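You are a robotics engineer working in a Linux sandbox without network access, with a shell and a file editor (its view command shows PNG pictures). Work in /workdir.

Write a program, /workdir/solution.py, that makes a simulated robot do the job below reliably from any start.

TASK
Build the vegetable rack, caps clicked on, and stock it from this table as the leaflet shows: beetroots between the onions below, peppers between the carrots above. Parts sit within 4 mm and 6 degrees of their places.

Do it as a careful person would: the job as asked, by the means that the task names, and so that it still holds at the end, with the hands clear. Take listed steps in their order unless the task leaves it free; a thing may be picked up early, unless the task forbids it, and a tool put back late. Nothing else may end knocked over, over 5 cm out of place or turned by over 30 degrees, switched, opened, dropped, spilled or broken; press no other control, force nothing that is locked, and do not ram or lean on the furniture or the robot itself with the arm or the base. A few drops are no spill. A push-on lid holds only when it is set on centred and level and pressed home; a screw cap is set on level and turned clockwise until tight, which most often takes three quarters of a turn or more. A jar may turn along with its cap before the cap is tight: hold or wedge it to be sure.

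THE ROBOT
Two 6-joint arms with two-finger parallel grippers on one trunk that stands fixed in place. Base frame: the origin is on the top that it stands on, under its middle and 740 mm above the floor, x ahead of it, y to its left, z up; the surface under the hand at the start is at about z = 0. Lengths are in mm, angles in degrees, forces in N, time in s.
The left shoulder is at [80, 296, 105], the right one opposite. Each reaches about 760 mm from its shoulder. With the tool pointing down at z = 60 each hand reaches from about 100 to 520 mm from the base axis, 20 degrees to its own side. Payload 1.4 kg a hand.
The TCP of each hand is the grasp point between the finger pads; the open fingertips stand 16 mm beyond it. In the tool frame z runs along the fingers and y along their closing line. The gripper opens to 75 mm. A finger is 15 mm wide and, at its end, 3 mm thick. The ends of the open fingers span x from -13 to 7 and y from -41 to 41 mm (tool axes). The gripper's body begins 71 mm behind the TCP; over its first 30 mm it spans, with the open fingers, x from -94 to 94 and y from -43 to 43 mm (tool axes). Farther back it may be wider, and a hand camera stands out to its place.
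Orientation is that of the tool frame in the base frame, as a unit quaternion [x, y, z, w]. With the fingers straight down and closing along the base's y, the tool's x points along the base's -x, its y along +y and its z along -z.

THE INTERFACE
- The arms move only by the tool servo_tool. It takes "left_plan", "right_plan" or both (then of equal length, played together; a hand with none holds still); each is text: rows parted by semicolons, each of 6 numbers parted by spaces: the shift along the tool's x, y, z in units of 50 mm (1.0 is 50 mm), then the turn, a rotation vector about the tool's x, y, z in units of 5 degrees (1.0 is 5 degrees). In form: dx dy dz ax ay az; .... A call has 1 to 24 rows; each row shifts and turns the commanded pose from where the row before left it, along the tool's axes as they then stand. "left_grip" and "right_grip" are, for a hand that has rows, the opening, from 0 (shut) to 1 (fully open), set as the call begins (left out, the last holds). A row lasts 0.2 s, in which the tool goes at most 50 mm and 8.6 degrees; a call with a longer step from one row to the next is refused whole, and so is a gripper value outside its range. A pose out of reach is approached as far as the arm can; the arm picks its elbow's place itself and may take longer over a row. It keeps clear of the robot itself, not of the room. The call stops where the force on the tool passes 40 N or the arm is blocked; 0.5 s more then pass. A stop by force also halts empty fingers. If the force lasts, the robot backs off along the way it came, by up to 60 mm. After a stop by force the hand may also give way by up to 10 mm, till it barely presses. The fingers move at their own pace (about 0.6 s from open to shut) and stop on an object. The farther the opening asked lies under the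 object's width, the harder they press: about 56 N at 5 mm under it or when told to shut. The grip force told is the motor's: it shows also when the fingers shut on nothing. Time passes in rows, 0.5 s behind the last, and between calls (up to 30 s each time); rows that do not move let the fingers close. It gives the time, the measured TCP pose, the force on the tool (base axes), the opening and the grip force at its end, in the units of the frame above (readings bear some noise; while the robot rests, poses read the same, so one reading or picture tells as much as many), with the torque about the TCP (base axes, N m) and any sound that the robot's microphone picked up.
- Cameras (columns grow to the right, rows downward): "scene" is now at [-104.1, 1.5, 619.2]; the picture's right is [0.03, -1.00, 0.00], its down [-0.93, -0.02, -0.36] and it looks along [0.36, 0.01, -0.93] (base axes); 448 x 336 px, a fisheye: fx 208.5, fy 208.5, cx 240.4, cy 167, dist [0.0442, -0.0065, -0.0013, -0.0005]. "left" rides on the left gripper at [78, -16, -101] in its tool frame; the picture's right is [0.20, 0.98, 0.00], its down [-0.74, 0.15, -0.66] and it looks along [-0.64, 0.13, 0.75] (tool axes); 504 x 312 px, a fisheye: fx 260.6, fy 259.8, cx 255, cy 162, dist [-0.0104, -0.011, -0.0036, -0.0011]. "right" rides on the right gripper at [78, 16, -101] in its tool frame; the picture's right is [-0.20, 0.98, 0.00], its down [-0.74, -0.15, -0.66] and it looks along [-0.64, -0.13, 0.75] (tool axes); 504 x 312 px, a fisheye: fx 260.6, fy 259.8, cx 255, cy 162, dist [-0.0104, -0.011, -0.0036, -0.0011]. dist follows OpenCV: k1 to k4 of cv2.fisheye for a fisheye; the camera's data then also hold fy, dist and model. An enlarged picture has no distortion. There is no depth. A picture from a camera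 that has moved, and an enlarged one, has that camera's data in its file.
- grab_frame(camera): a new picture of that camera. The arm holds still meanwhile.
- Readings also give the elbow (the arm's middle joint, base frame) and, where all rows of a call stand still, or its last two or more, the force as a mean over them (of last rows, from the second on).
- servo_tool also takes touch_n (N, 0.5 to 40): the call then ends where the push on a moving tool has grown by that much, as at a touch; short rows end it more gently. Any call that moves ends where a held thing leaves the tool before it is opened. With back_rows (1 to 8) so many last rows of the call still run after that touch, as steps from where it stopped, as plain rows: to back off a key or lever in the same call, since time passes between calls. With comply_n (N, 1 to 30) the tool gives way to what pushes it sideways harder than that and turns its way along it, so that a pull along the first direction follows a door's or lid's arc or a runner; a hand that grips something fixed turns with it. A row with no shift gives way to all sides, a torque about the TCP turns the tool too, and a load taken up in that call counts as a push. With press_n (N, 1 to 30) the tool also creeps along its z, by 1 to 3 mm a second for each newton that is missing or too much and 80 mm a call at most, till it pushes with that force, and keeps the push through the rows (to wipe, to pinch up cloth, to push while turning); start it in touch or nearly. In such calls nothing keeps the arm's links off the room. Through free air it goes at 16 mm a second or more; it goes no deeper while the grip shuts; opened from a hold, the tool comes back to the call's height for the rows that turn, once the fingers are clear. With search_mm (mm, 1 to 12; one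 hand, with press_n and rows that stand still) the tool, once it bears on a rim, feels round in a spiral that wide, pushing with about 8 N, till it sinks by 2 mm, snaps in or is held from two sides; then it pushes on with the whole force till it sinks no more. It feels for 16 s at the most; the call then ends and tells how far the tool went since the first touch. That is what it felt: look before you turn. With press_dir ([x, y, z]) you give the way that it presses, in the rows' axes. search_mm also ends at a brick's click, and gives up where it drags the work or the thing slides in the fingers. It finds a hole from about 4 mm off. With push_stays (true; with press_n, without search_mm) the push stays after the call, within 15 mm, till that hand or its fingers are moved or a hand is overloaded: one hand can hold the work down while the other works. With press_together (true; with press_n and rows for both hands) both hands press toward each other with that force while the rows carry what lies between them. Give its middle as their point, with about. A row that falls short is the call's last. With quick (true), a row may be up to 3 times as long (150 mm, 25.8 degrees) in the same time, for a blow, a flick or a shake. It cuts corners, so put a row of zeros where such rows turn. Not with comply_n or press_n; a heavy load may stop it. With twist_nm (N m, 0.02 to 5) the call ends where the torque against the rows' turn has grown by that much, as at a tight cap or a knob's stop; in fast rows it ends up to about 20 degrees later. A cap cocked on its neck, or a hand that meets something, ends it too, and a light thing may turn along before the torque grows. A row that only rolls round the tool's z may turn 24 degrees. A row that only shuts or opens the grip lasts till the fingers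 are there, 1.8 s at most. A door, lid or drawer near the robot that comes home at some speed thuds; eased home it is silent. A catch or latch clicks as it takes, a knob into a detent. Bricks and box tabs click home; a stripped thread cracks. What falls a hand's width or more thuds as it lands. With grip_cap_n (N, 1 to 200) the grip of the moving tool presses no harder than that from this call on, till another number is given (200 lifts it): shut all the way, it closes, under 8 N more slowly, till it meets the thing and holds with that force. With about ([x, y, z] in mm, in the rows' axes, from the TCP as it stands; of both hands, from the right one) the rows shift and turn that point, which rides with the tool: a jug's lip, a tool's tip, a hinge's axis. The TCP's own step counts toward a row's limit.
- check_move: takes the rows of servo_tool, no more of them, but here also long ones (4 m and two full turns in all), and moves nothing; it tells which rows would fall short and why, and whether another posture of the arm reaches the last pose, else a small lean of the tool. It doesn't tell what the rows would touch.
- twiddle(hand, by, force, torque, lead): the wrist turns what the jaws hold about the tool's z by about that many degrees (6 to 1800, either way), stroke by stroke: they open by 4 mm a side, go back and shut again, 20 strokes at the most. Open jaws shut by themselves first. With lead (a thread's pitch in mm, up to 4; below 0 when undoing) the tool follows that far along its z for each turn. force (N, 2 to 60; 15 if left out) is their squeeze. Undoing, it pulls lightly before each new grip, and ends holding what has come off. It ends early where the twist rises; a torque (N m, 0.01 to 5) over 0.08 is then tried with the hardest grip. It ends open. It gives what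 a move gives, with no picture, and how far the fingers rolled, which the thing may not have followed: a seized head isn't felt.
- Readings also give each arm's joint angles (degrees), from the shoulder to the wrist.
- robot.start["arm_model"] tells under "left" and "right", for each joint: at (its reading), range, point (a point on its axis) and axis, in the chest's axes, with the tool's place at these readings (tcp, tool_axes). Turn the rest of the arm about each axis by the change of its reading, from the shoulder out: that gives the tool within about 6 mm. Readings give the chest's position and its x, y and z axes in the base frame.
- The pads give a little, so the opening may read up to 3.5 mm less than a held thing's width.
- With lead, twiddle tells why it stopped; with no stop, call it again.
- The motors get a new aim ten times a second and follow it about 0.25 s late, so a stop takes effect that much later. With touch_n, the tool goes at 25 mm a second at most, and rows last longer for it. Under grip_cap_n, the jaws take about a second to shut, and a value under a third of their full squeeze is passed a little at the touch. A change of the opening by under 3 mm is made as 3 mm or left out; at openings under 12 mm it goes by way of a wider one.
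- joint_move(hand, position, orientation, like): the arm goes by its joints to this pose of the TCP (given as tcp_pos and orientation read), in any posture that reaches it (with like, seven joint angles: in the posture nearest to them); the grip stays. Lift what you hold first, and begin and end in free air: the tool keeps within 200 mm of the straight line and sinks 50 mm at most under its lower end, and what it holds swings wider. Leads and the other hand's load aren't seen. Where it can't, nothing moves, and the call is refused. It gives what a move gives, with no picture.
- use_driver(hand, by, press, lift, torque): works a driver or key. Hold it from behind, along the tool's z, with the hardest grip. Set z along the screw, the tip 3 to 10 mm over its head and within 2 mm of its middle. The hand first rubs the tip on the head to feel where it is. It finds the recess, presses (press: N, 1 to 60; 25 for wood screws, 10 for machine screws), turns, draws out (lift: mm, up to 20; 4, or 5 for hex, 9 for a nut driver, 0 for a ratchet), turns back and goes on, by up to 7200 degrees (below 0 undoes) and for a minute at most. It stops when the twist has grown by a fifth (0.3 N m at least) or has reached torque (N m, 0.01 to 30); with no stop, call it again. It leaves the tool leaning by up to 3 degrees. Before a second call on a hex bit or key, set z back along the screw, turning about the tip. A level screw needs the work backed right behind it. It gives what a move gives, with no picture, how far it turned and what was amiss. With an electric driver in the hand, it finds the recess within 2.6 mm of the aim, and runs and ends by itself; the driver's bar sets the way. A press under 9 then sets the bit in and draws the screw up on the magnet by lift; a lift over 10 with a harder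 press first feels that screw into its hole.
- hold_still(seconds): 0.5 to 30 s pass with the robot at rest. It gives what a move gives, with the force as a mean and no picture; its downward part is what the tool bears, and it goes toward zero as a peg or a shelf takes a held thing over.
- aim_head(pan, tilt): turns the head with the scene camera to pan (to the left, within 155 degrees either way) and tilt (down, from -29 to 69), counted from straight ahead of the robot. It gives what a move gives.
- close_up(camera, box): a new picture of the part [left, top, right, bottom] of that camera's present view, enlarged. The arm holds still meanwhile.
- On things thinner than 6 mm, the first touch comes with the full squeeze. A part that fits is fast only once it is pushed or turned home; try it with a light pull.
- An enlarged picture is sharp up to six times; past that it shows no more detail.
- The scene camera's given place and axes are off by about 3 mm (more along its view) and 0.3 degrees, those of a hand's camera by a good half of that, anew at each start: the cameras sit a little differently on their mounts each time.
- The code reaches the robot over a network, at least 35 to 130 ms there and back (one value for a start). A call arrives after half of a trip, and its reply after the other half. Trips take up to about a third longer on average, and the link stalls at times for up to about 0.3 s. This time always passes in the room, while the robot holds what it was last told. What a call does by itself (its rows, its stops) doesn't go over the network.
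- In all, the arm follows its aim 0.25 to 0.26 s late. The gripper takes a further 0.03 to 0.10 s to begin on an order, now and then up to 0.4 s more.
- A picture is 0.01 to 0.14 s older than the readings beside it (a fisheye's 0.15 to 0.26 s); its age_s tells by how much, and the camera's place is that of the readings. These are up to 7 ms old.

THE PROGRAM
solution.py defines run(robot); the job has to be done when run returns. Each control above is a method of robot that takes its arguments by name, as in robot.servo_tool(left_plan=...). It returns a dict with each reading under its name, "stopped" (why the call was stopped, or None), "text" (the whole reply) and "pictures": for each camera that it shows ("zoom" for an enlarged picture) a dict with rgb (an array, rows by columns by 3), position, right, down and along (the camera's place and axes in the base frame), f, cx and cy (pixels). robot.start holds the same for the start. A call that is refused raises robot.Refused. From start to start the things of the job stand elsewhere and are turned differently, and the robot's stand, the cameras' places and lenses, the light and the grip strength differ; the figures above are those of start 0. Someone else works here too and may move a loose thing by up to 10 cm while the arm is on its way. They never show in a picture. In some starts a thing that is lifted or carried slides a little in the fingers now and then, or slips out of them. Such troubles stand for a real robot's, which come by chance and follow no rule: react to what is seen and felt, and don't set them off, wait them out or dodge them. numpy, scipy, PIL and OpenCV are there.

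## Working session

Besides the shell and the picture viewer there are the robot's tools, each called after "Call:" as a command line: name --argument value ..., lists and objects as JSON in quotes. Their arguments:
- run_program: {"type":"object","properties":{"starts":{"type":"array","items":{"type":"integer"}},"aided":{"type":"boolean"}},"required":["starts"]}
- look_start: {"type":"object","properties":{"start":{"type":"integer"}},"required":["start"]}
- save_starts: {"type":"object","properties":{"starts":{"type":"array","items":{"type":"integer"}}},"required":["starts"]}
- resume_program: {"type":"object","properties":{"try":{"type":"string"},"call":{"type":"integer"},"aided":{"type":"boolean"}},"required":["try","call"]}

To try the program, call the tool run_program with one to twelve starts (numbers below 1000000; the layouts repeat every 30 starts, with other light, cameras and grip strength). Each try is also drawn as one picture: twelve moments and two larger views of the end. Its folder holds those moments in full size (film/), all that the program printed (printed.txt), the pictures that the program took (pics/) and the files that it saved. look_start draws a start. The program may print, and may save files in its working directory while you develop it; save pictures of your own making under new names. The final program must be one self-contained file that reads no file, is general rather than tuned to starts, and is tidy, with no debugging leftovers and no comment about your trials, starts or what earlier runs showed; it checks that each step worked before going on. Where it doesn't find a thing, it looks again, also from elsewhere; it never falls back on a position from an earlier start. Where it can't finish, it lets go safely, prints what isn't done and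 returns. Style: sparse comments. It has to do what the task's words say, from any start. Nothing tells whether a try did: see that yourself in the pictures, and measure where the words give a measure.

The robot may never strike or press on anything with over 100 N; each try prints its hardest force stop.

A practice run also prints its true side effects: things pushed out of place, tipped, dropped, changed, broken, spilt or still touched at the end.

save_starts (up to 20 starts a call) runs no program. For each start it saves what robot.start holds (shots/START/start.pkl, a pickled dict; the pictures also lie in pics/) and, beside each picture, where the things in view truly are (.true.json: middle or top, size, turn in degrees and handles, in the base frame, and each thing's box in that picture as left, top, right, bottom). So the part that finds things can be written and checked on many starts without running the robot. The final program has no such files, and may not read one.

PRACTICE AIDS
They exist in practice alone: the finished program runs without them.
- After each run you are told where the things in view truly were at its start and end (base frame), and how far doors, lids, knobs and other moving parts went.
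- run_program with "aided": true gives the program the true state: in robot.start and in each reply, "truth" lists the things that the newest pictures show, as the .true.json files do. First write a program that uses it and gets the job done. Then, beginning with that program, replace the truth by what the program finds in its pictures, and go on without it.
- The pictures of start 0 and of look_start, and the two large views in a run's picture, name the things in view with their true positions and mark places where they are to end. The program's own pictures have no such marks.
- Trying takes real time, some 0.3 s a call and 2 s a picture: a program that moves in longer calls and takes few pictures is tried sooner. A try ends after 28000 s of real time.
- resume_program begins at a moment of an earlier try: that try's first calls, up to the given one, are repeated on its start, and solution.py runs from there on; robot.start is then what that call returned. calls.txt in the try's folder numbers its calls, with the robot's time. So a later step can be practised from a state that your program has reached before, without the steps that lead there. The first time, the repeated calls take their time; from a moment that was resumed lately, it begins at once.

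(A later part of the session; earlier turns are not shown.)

View /workdir/tmp/m.png

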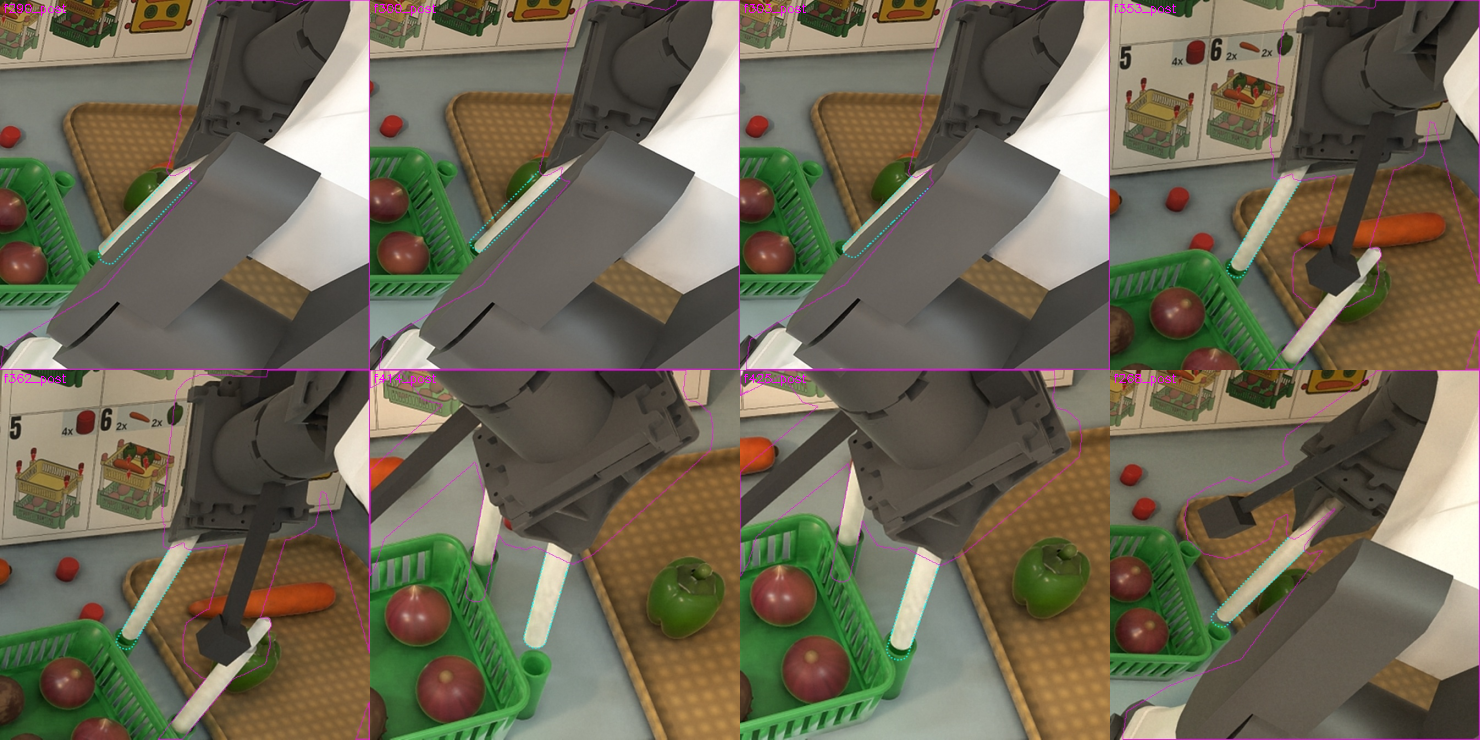

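```bash
cd /workdir; wc -l src/*.py; cat src/p1_geometry.py src/p2_vision.py
```

```text
   112 src/p1_geometry.py
   400 src/p2_vision.py
   324 src/p3_arm.py
   385 src/p4_plan.py
   382 src/p5_table.py
   516 src/p6_job.py
  2119 total
"""Builds the vegetable rack and stocks it as the leaflet shows.

Lengths are in mm and angles in degrees. A pose is a 4 x 4 matrix, and a step
is a shift followed by a rotation vector, both along the world's axes.
"""
import contextlib
import copy
import itertools

import cv2
import numpy as np
from scipy.optimize import linear_sum_assignment
from scipy.sparse.csgraph import dijkstra
from scipy.spatial.transform import Rotation

norm = np.linalg.norm


class Setback(Exception):
    """A step did not work out; the table has to be looked at again."""


# ---------------------------------------------------------------- geometry

def shift(x=0.0, y=0.0, z=0.0):
    place = np.stack(np.broadcast_arrays(x, y, z), -1)
    pose = np.tile(np.eye(4), place.shape[:-1] + (1, 1))
    pose[..., :3, 3] = place
    return pose


def turn(axis, angle):
    i, j = {"x": (1, 2), "y": (2, 0), "z": (0, 1)}[axis]
    angle = np.radians(angle)
    pose = np.tile(np.eye(4), np.shape(angle) + (1, 1))
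    pose[..., i, i] = pose[..., j, j] = np.cos(angle)
    pose[..., j, i] = np.sin(angle)
    pose[..., i, j] = -np.sin(angle)
    return pose


def inv(pose):
    return np.linalg.inv(pose)


def apply(pose, points):
    return np.asarray(points) @ np.swapaxes(pose[..., :3, :3], -1, -2) + pose[..., None, :3, 3]


def unit(vectors):
    return vectors / (norm(vectors, axis=-1, keepdims=True) + 1e-12)


def stepped(pose, step):
    step = np.asarray(step, float)
    spin = Rotation.from_rotvec(step[..., 3:].reshape(-1, 3), degrees=True).as_matrix()
    result = shift(*np.moveaxis(pose[..., :3, 3] + step[..., :3], -1, 0))
    result[..., :3, :3] = spin.reshape(step.shape[:-1] + (3, 3)) @ pose[..., :3, :3]
    return result


def step_between(a, b):
    spin = b[..., :3, :3] @ np.swapaxes(a[..., :3, :3], -1, -2)
    angles = Rotation.from_matrix(spin.reshape(-1, 3, 3)).as_rotvec(degrees=True)
    return np.concatenate([b[..., :3, 3] - a[..., :3, 3], angles.reshape(spin.shape[:-1])], -1)


def distance(a, b):
    return norm(a[..., :3, 3] - b[..., :3, 3], axis=-1)


def tilt(pose):
    return np.degrees(np.arccos(np.clip(pose[..., 2, 2], -1, 1)))


def heading(pose):
    return np.degrees(np.arctan2(pose[..., 1, 0], pose[..., 0, 0]))


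def levelled(pose, height):
    return shift(pose[0, 3], pose[1, 3], height) @ turn("z", heading(pose))


def grid(*axes):
    return np.array(list(itertools.product(*axes)), float)


def span(reach, pitch):
    count = int(reach / pitch)
    return pitch * np.arange(-count, count + 1)


def spread(frame, sigmas):
    """Covariance of a step, from sigmas along and about the axes of frame."""
    gain = np.kron(np.eye(2), frame[:3, :3]) * sigmas
    return gain @ gain.T


def carried(cover, source, target):
    """The covariance of a step of source, as it shows at target."""
    gain = np.eye(6)
    gain[:3, 3:] = np.radians(np.cross(np.eye(3), target[:3, 3] - source[:3, 3]).T)
    return gain @ cover @ gain.T


def slopes(function, at, size=0.01):
    """Derivative of a pose with respect to each of its parameters, as steps."""
    return step_between(function(at), function(at + size * np.eye(len(at)))).T / size


def ramp(value, zero, one):
    return np.clip((value - zero) / (one - zero), 0, 1)


# ------------------------------------------------------------------ shapes

class Shape:
    """A thing as a union of convex parts, true to rough mm; edges mislead inside a box of half size blurred."""

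    def __init__(self, colour, parts, rough=0.1, blurred=(0, 0, 0)):
        self.colour, self.rough, self.blurred = colour, rough, blurred
        self.points = np.vstack(parts)
        self.cuts = np.cumsum([0] + [len(part) for part in parts])


def ring(radius, z, centre=(0, 0), count=32):
    angle = np.arange(count) * 2 * np.pi / count
    return np.c_[centre[0] + radius * np.cos(angle), centre[1] + radius * np.sin(angle), np.full(count, z)]


def turned(profile, centre=(0, 0)):
    return np.vstack([ring(radius, z, centre) for z, radius in profile])


def ball(radius, height, middle):
    angle = np.radians(np.arange(-82.5, 90, 15))
    return turned(zip(middle + height / 2 * np.sin(angle), radius * np.cos(angle)))


def bars(length, width, low, high, count=8):
    ends = np.linspace(-length / 2, length / 2, count + 1)
    return [grid(pair, (-width / 2, width / 2), (low, high)) for pair in zip(ends, ends[1:])]


def basket_wall(z, out):
    """Half length, half width and corner radius of a basket's wall."""
    grown = 0.099 * z + out
    return 107.5 + grown, 72.7 + grown, 10.7 + grown


def rounded_loop(a, b, radius, z):
    pieces = []
    for k, sign in enumerate(((1, 1), (-1, 1), (-1, -1), (1, -1))):
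        angle = np.radians(90 * k + np.linspace(0, 90, 6))
        arc = np.multiply(sign, (a - radius, b - radius)) + radius * np.c_[np.cos(angle), np.sin(angle)]
        following = arc[-1] * ((1, -1) if k % 2 else (-1, 1))
        pieces += [arc, np.linspace(arc[-1], following, 9 if k % 2 else 13)[1:-1]]
    loop = np.vstack(pieces)
    return np.c_[loop, np.full(len(loop), z)]


def basket_shape(colour, lug_radius, lug_foot):
    half, low, high = 0.92, 14.45, 47.8
    parts = []

    def band(loops, indices=None):
        for i in indices or range(len(loops[0])):
            parts.append(np.array([loop[j] for loop in loops for j in (i - 1, i)]))

    def wall(z, out):
        return rounded_loop(*basket_wall(z, out), z)

    parts.append(np.vstack([wall(0, 0), wall(FLOOR, 0)]))
    band([wall(0, 0), wall(0, -2 * half), wall(low, half), wall(low, -half)])
    band([wall(z, out) for z in (high, 59.8) for out in (-half, half)])
    band([rounded_loop(114.8 + x, 79.9 + x, 18 + x, 59.8 + y) for x, y, _ in ring(2.1, 0, count=12)])
    slots = ((15, 12.55, 6.28), (10, 11.83, 5.7))
    for side in range(4):
        (count, pitch, width), other = slots[side % 2], slots[1 - side % 2]
        first = (1 - count) / 2 * pitch - width / 2
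        faces = []
        for z, out in itertools.product((low, high), (-half, half)):
            a, b, radius = basket_wall(z, out)
            a, b = (b, a) if side % 2 else (a, b)
            angle = np.radians(np.linspace(180, 90, 4))
            line = [(-a, (other[0] - 1) / 2 * other[1] + other[2] / 2)]
            line += list(np.c_[radius - a + radius * np.cos(angle), b - radius + radius * np.sin(angle)])
            line += [(first + k * pitch + e, b) for k in range(count) for e in (0, width)]
            faces.append(apply(turn("z", 90 * side), np.c_[line, np.full(len(line), z)]))
        band(faces, [*range(1, 6), *range(7, len(faces[0]), 2)])
    for x, y in LUGS:
        parts.append(turned([(lug_foot, lug_radius), (RIM, lug_radius)], (x, y)))
        parts.append(grid((x, np.sign(x) * 113), (y - 1.5, y + 1.5), (lug_foot + 2, RIM - 2)))
    return Shape(colour, parts, blurred=(112, 80, 12))


LUGS = grid((-126.5, 126.5), (-50, 50))
RIM, FLOOR, RING_FOOT = 62.0, 4.0, 43.8
POST_LENGTH, SHOULDER = 190.0, 158.5
HOLDER_PLACES, HOLDER_FLOOR = (-90, -30, 30, 90), 6.0
# A carrot's sections: place along it, the middle's offsets downward and sideways, radius.
CARROT = np.array([(-74.4, 5.7, 0.1, 2.8), (-68, 5.0, 0.1, 6.9), (-50, 3.3, -1.0, 10), (-25, 0.7, -2.5, 11.7),
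                   (0, -0.5, -2.6, 13.7), (25, -1.5, -1.8, 14.5), (45, -1.9, -0.7, 14.8), (60, -1.5, 0.2, 14.1),
                   (68, -2.0, 0.7, 12.6), (73, -2.8, 0.1, 8.3)])


def basket_screens():
    """A basket's floor and walls, each as a plane's normal and offset and as the corners of what it hides."""
    screens = [((0, 0, 1), 0, rounded_loop(*basket_wall(0, 1), 0))]
    for side in range(4):
        (a, b), (c, d) = (basket_wall(z, out)[:2][::1 - 2 * (side % 2)] for z, out in ((0, 1), (RIM, 3)))
        corners = np.vstack([grid((-a, a), (b, b - 3), [0]), grid((-c, c), (d, d - 6), [RIM + 1])])
        screens.append((turn("z", 90 * side)[:3, 1], d - 3, apply(turn("z", 90 * side), corners)))
    return screens


SCREENS = basket_screens()
LUG_HULLS = {kind: np.array([turned([(foot, 13), (RIM, 13)], lug) for lug in LUGS])
             for kind, foot in (("green", 0), ("yellow", RING_FOOT))}
SHAPES = {
    "green": basket_shape("green", 11.5, 0.0),
    "yellow": basket_shape("yellow", 12.0, RING_FOOT),
    "holder": Shape("wood", bars(240, 64, 0, 5) + bars(231, 40, 0, 35.5)),
    "post": Shape("white", [turned([(z, 7.5), (z + SHOULDER / 8, 7.5)]) for z in np.arange(8) * SHOULDER / 8]
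                  + [turned([(SHOULDER, 4.8), (186, 4.8), (POST_LENGTH, 2.4)])], 0.25),
    "cap": Shape("ruddy", [turned([(0, 10.7), (14, 10.8), (18, 10)])], 0.3),
    "onion": Shape("purple", [ball(25, 45, -2)], 0.8),
    "beetroot": Shape("purple", [ball(23, 43, -1.5)], 1.0),
    "pepper": Shape("pepper", [turned([(-36, 11.6), (-34, 16), (-26, 20.7), (-14, 25), (0, 26.7), (10, 25),
                                       (17, 20.6), (19.5, 15.3)])], 0.8),
    "carrot": Shape("orange", [np.vstack([ring(radius, z, (x, y)) for z, x, y, radius in CARROT[first:last]])
                               for first, last in ((0, 3), (2, 4), (3, 5), (4, 6), (5, 10))], 0.5),
}


# ------------------------------------------------------------------ vision

# Limits (from 0 to 1, from 1 to 0) on magenta = log(rb / gg) and warmth = log(r / b) / 2.
COLOURS = {
    "green": {"magenta": (-9, -8, -0.8, -0.3), "warmth": (-9, -8, 0.15, 0.35)},
    "yellow": {"magenta": (-9, -8, -0.8, -0.4), "warmth": (0.3, 0.55, 8, 9), "redness": (-0.05, 0.1, 8, 9)},
    "pepper": {"magenta": (-9, -8, -0.65, -0.4), "warmth": (0.1, 0.22, 8, 9), "redness": (-9, -8, 0.03, 0.15)},
    "orange": {"magenta": (-0.8, -0.55, 0.3, 0.6), "warmth": (0.5, 0.65, 8, 9)},
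    "red": {"magenta": (0.45, 0.8, 8, 9), "warmth": (0.3, 0.5, 8, 9)},
    "ruddy": {"redness": (0.1, 0.25, 8, 9), "magenta": (-0.05, 0.15, 8, 9)},
    "purple": {"magenta": (-0.14, -0.02, 8, 9), "warmth": (0.12, 0.24, 0.62, 0.75)},
    "dusky": {"magenta": (-0.65, -0.4, 8, 9), "redness": (-0.12, 0.05, 8, 9), "warmth": (0.08, 0.2, 0.62, 0.75)},
    "wood": {"magenta": (-0.55, -0.4, 0.03, 0.15), "warmth": (0.14, 0.24, 0.62, 0.75)},
    "wicker": {"warmth": (0.2, 0.36, 0.7, 0.9)},
    "white": {"magenta": (-0.6, -0.35, 0.05, 0.2), "warmth": (-0.12, -0.04, 0.3, 0.4), "light": (50, 70, 998, 999)},
}
FAINT = ("white", "ruddy")  # Edges of these colours are told by contrast.
SCATTER = np.random.default_rng(0).normal(size=(2000, 6)) * np.linspace(0, 1, 2000)[:, None] ** 0.2


class Shot:
    """A picture with its camera's pose, the doubt in that pose and the robot's outline."""

    def __init__(self, picture, pose, doubt):
        self.rgb = picture["rgb"].astype(np.float32)
        self.size = np.array(self.rgb.shape[1::-1])
        self.focal = np.array([picture["f"], picture.get("fy", picture["f"])])
        self.centre = np.array([picture["cx"], picture["cy"]]) - 0.5
        self.bend = picture["dist"] if picture.get("model") == "fisheye" else None
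        self.pose, self.doubt = pose, doubt
        self.hidden = np.zeros(self.rgb.shape[:2], np.uint8)
        smooth = cv2.GaussianBlur(self.rgb, (0, 0), 0.7)
        r, g, b = np.moveaxis(np.log(smooth + 6), -1, 0)
        self.maps = {"magenta": r + b - 2 * g, "warmth": (r - b) / 2, "redness": r - g, "light": smooth.max(-1)}

    @property
    def eye(self):
        return self.pose[:3, 3]

    def colour(self, name):
        if name not in self.maps:
            self.maps[name] = np.min([np.minimum(ramp(self.maps[key], a, b), ramp(self.maps[key], d, c))
                                      for key, (a, b, c, d) in COLOURS[name].items()], 0)
        return self.maps[name]

    def pixels(self, points):
        local = (points - self.eye) @ self.pose[:3, :3]
        flat, depth = local[..., :2], local[..., 2:]
        if self.bend is None:
            return self.centre + self.focal * flat / np.maximum(depth, 1)
        radius = norm(flat, axis=-1, keepdims=True) + 1e-9
        angle = np.minimum(np.arctan2(radius, depth), 1.5)
        angle = angle * np.polyval([*self.bend[::-1], 1], angle ** 2)
        return self.centre + self.focal * flat * angle / radius

    def sample(self, image, pixels, how=cv2.INTER_LINEAR):
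        flat = np.asarray(pixels, np.float32).reshape(-1, 2)
        padded = np.resize(flat, (len(flat) // 1024 + 1, 1024, 2))
        values = cv2.remap(image, padded, None, how, borderMode=cv2.BORDER_REPLICATE)
        return values.reshape((-1,) + image.shape[2:])[:len(flat)].reshape(pixels.shape[:-1] + image.shape[2:])

    def shows(self, pixels, border=3):
        inside = ((pixels >= border) & (pixels < self.size - 1 - border)).all(-1)
        return inside & (self.sample(self.hidden, pixels, cv2.INTER_NEAREST) == 0)

    def without(self, parts):
        """The same picture, with what the convex parts cover counted as unseen."""
        shot = copy.copy(self)
        shot.hidden = self.hidden.copy()
        for part in parts:
            front = part[(part - self.eye) @ self.pose[:3, 2] > 12]
            if len(front) > 2:
                corners = np.clip(self.pixels(front), -20000, 20000).astype(np.int32)
                cv2.fillConvexPoly(shot.hidden, cv2.convexHull(corners), 1)
        return shot

    def tinted(self, region):
        """The same picture, allowing for the green light on purple things within a convex region."""
        shot = copy.copy(self)
        inside = self.without([region]).hidden > self.hidden
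        shot.maps = {**self.maps, "purple": np.where(inside, self.colour("dusky"), self.colour("purple"))}
        return shot

    def seen_share(self, shape, pose):
        return self.shows(self.pixels(apply(pose, shape.points))).mean()

    def box(self, points, margin):
        """A square part of the picture round points, for an enlarged picture."""
        pixels = np.clip(self.pixels(points), 0, self.size)
        low, high = pixels.min(0), pixels.max(0)
        size = np.minimum(max((high - low).max() + 2 * margin, self.size[0] / 6), self.size)
        corner = np.clip((low + high - size) / 2, 0, self.size - size)
        return [int(value) for value in (*corner, *(corner + size))]

    def plan(self, name, height, area, pitch):
        """The map of that name as seen from above, at a height; also the points looked at."""
        xs, ys = (np.arange(low, high, pitch) for low, high in area)
        points = np.stack(np.broadcast_arrays(xs[:, None], ys, height), -1)
        pixels = self.pixels(points)
        return self.sample(self.colour(name), pixels) * self.shows(pixels, 0), points

    def outline(self, shape, pose, gap=1.4, pitch=4.0):
        """Points of the shape's silhouette that have gap pixels free outside, with pixels and normals."""
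        pixels = np.clip(self.pixels(apply(pose, shape.points)), -2500, 2500).astype(np.float32)
        fine = np.round((pixels * 3 + 1) * 16).astype(np.int32)
        mask = np.zeros(self.size[::-1] * 3, np.uint8)
        edges = []
        for first, last in zip(shape.cuts, shape.cuts[1:]):
            hull = first + cv2.convexHull(pixels[first:last], returnPoints=False)[:, 0]
            cv2.fillConvexPoly(mask, fine[hull], 1, 8, 4)
            edges.append(np.c_[hull, np.append(hull[1:], hull[0])])
        a, b = np.vstack(edges).T
        along = pixels[b] - pixels[a]
        length = norm(along, axis=1)
        run = np.cumsum(length)
        marks = np.arange(pitch / 2, run[-1], pitch)
        k = np.searchsorted(run, marks)
        share = ((run[k] - marks) / length[k])[:, None]
        points = shape.points[a[k]] * share + shape.points[b[k]] * (1 - share)
        normals = unit(along[k, ::-1] * (1, -1))
        spots = self.pixels(apply(pose, points))
        probes = spots[:, None] + np.r_[-1.4, np.linspace(0.6, gap, 6)][:, None] * normals[:, None]
        covered = self.sample(mask, probes * 3 + 1, cv2.INTER_NEAREST) > 0
        good = covered[:, 0] & ~covered[:, 1:].any(1) & self.shows(spots) & self.shows(probes[:, 0])
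        good &= (np.abs(points) >= shape.blurred).any(1)
        return points[good], spots[good], normals[good]

    def edges(self, colour, spots, normals, reach):
        """Where the edge lies along each normal, to a fraction of a pixel, and whether it is clear."""
        offsets = np.arange(-reach - 2, reach + 2.1, 0.5)
        lines = spots[:, None] + offsets[:, None] * normals[:, None]
        inner = np.r_[np.ones(4), np.zeros(5)][None].astype(np.float32) / 4
        drop = inner - inner[:, ::-1]
        share = self.sample(self.colour(colour), lines)
        if colour in FAINT:
            contrast = norm(cv2.filter2D(self.sample(self.rgb, lines), -1, drop), axis=-1)
            strength = cv2.filter2D(share, -1, inner) * contrast / (contrast + 9)
        else:
            strength = cv2.filter2D(share, -1, drop)
        strength, offsets = strength[:, 4:-4], offsets[4:-4]
        best = np.argmax(strength * (1 - 0.3 * np.abs(offsets) / reach), 1)
        found = spots + offsets[best, None] * normals
        near = np.arange(-2, 2.1, 0.25)
        rgb = self.sample(self.rgb, found[:, None] + near[:, None] * normals[:, None], cv2.INTER_CUBIC)
        if colour not in FAINT:
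            rgb = rgb - 0.7 * rgb.mean(-1, keepdims=True)
        across = rgb[:, -3:].mean(1) - rgb[:, :3].mean(1)
        slope = np.maximum(np.einsum("ijk,ik->ij", np.diff(rgb, axis=1), across), 0) ** 2
        found = found + (slope @ (near[1:] - 0.125) / (slope.sum(1) + 1e-9))[:, None] * normals
        return found, strength[np.arange(len(best)), best] > 0.45

    def scores(self, shape, pose, candidates, depths=(1.5, 4.0)):
        """How well the silhouette fits the picture at each of the candidate poses near pose."""
        points, spots, normals = self.outline(shape, pose, gap=8, pitch=3)
        if len(points) < 12:
            return np.zeros(len(candidates))
        keep = np.linspace(0, len(points) - 1, min(len(points), 90)).astype(int)
        points, normals = points[keep], normals[keep]
        zoom = self.focal[0] / distance(self.pose, pose)
        spots = self.pixels(apply(candidates, points))
        image, total, count = self.colour(shape.colour), 0, 0
        for depth in depths:
            inner, outer = (spots + sign * max(depth * zoom, 1) * normals for sign in (-1, 1))
            if shape.colour in FAINT:
                contrast = norm(self.sample(self.rgb, inner) - self.sample(self.rgb, outer), axis=-1)
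                value = self.sample(image, inner) * contrast / (contrast + 9)
            else:
                value = self.sample(image, inner) - 0.7 * self.sample(image, outer)
            seen = self.shows(inner) & self.shows(outer)
            for basket in {"green", "yellow"} - {shape.colour}:
                seen &= self.sample(self.colour(basket), inner) < 0.9
            total, count = total + (value * seen).sum(1), count + seen.sum(1)
        return total / np.maximum(count, 0.7 * len(depths) * len(points))

    def search(self, shape, pose, candidates, depths=(1.5, 4.0)):
        scores = self.scores(shape, pose, candidates, depths)
        return candidates[scores.argmax()], scores.max()

    def fit(self, shape, pose, cover, start=None, reaches=(6, 4, 3, 2, 2)):
        """Updates a pose and its covariance by the silhouette's edges; also tells the share that matched."""
        prior = inv(cover)
        nudges = np.vstack([np.zeros(6), 0.01 * np.eye(6)])
        now, swell = pose if start is None else start, np.zeros(3)
        slack = max(0.6, shape.rough * self.focal[0] / distance(self.pose, pose))
        for reach in np.maximum(reaches, round(3 * slack)):
            points, spots, normals = self.outline(shape, now, gap=1.4 if reach <= 3 else 2.5 * reach)
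            if len(points) < 12:
                return pose, cover, 0.0
            found, clear = self.edges(shape.colour, spots, normals, reach)
            # All edges may seem a little too far out, more so at one end: three more unknowns.
            sides = (spots - spots.mean(0)) / np.ptp(spots, axis=0).max()
            ways = slack * np.c_[np.full(len(spots), 0.45 + 1.5 * shape.rough), 1.2 * sides].T
            for _ in range(3):
                misses = ((self.pixels(apply(stepped(now, nudges), points)) - found) * normals).sum(-1)
                rates, misses = np.vstack([(misses[1:] - misses[0]) / 0.01, ways]), misses[0] + swell @ ways
                weights = clear / (1 + (misses / max(slack, reach / 4)) ** 2)
                weights *= min(1, 60 / (weights.sum() + 1e-9)) / slack ** 2
                info = (rates * weights) @ rates.T + np.diag([0] * 6 + [1] * 3)
                pull = rates @ (weights * misses) + np.r_[prior @ step_between(pose, now), swell]
                change = -np.linalg.solve(info + np.pad(prior, (0, 3)), pull)
                now, swell = stepped(now, change[:6]), swell + change[6:]
        matched = (clear & (np.abs(misses) < 2 * slack)).sum() / max(len(points), 30)
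        info = info[:6, :6] - info[:6, 6:] @ np.linalg.solve(info[6:, 6:], info[6:, :6])
        doubt = carried(self.doubt, self.pose, now) + np.diag([shape.rough ** 2 / 4] * 3 + [0] * 3)
        blur = inv(np.eye(6) + info @ doubt)
        cover = inv(prior + blur @ info)
        return stepped(pose, cover @ blur @ (info + prior) @ step_between(pose, now)), cover, matched

    def locate(self, shape, pose, cover):
        """Searches as far as cover allows, then fits."""
        root = np.linalg.cholesky(cover + carried(self.doubt, self.pose, pose))
        start, size = pose, np.ptp(shape.points, axis=0).min()
        for scale, depth in ((1.4, min(size / 4, 8)), (0.35, 4)):
            start, _ = self.search(shape, start, stepped(start, scale * SCATTER @ root.T), (depth / 2.5, depth))
        return self.fit(shape, pose, cover, start)


def patches(share, points, closing=1):
    """The connected patches of a plan view, each as its points."""
    kernel = cv2.getStructuringElement(cv2.MORPH_ELLIPSE, (2 * closing + 1,) * 2)
    mask = cv2.morphologyEx((share > 0.5).astype(np.uint8), cv2.MORPH_CLOSE, kernel)
    mask = cv2.morphologyEx(mask, cv2.MORPH_OPEN, np.ones((3, 3), np.uint8))
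    count, labels, stats, _ = cv2.connectedComponentsWithStats(mask)
    return [points[labels == k] for k in range(1, count) if stats[k, cv2.CC_STAT_AREA] > 20]


def frame_of(patch):
    """Pose, length and width of the smallest rectangle round a patch."""
    (x, y), (length, width), angle = cv2.minAreaRect(patch[:, :2].astype(np.float32))
    if width > length:
        length, width, angle = width, length, angle + 90
    return shift(x, y, patch[0, 2]) @ turn("z", angle), length, width


# How each loose thing may rest: its pose over the surface, and the height at which it looks widest.
RESTS = {
    "onion": [(shift(z=25), 25)],
    "beetroot": [(shift(z=23), 23)],
    "pepper": [(shift(z=38), 35)],
    "carrot": [(shift(z=14) @ turn("y", 90), 14)],
    "cap": [(shift(), 9)],
}
RED_OF_CAP = Shape("red", [turned([(0, 10.3), (17.5, 10.4)])])


def detect(shot, kind, floor, area):
    """Poses and scores of the things of a kind that rest at the height floor."""
    shape, found = RED_OF_CAP if kind == "cap" else SHAPES[kind], []
    size = np.ptp(shape.points, axis=0)
    for rest, middle in RESTS[kind]:
        for patch in patches(*shot.plan(shape.colour, floor + middle, area, 2), 2):
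            if not 0.2 < 4 * len(patch) / (size[0] * size[2]) < 16:
                continue
            centre = shift(*patch.mean(0)[:2], floor)
            if tilt(rest) < 45:
                places = np.unique((patch[:, None, :2] + grid((-4, 4), (-4, 4))).reshape(-1, 2), axis=0)
                places = places[::len(places) // 2500 + 1]
                trials = [(centre @ rest, shift(places[:, 0], places[:, 1], floor) @ rest)]
            else:
                x, y, angle = grid(span(15, 2.5), span(10, 2), span(9, 3)).T
                axis = np.linalg.eigh(np.cov(patch[:, :2].T))[1][:, 1]
                along = np.degrees(np.arctan2(axis[1], axis[0]))
                frames = [centre @ turn("z", along + flip) @ shift(end) for flip, end in grid((0, 180), span(60, 30))]
                trials = [(frame @ rest, frame @ shift(x, y) @ turn("z", angle) @ rest) for frame in frames]
            poses = np.vstack([candidates for _, candidates in trials])
            scores = np.concatenate([shot.scores(shape, pose, candidates, (1.5, 4, size[0] / 4))
                                     * (0.7 + 0.3 * shot.seen_share(shape, pose)) for pose, candidates in trials])
            while scores.max() > 0.45:
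                best = scores.argmax()
                found.append((poses[best], scores[best]))
                scores[(np.abs(apply(inv(poses[best]), poses[:, :3, 3])) < 0.8 * size).all(1)] = 0
    return found


def purple_kind(shot, pose):
    spots = shot.pixels(pose[:3, 3] + grid(*[span(12, 6)] * 3))
    return "onion" if np.median(shot.sample(shot.maps["magenta"], spots)) > 0.25 else "beetroot"
```

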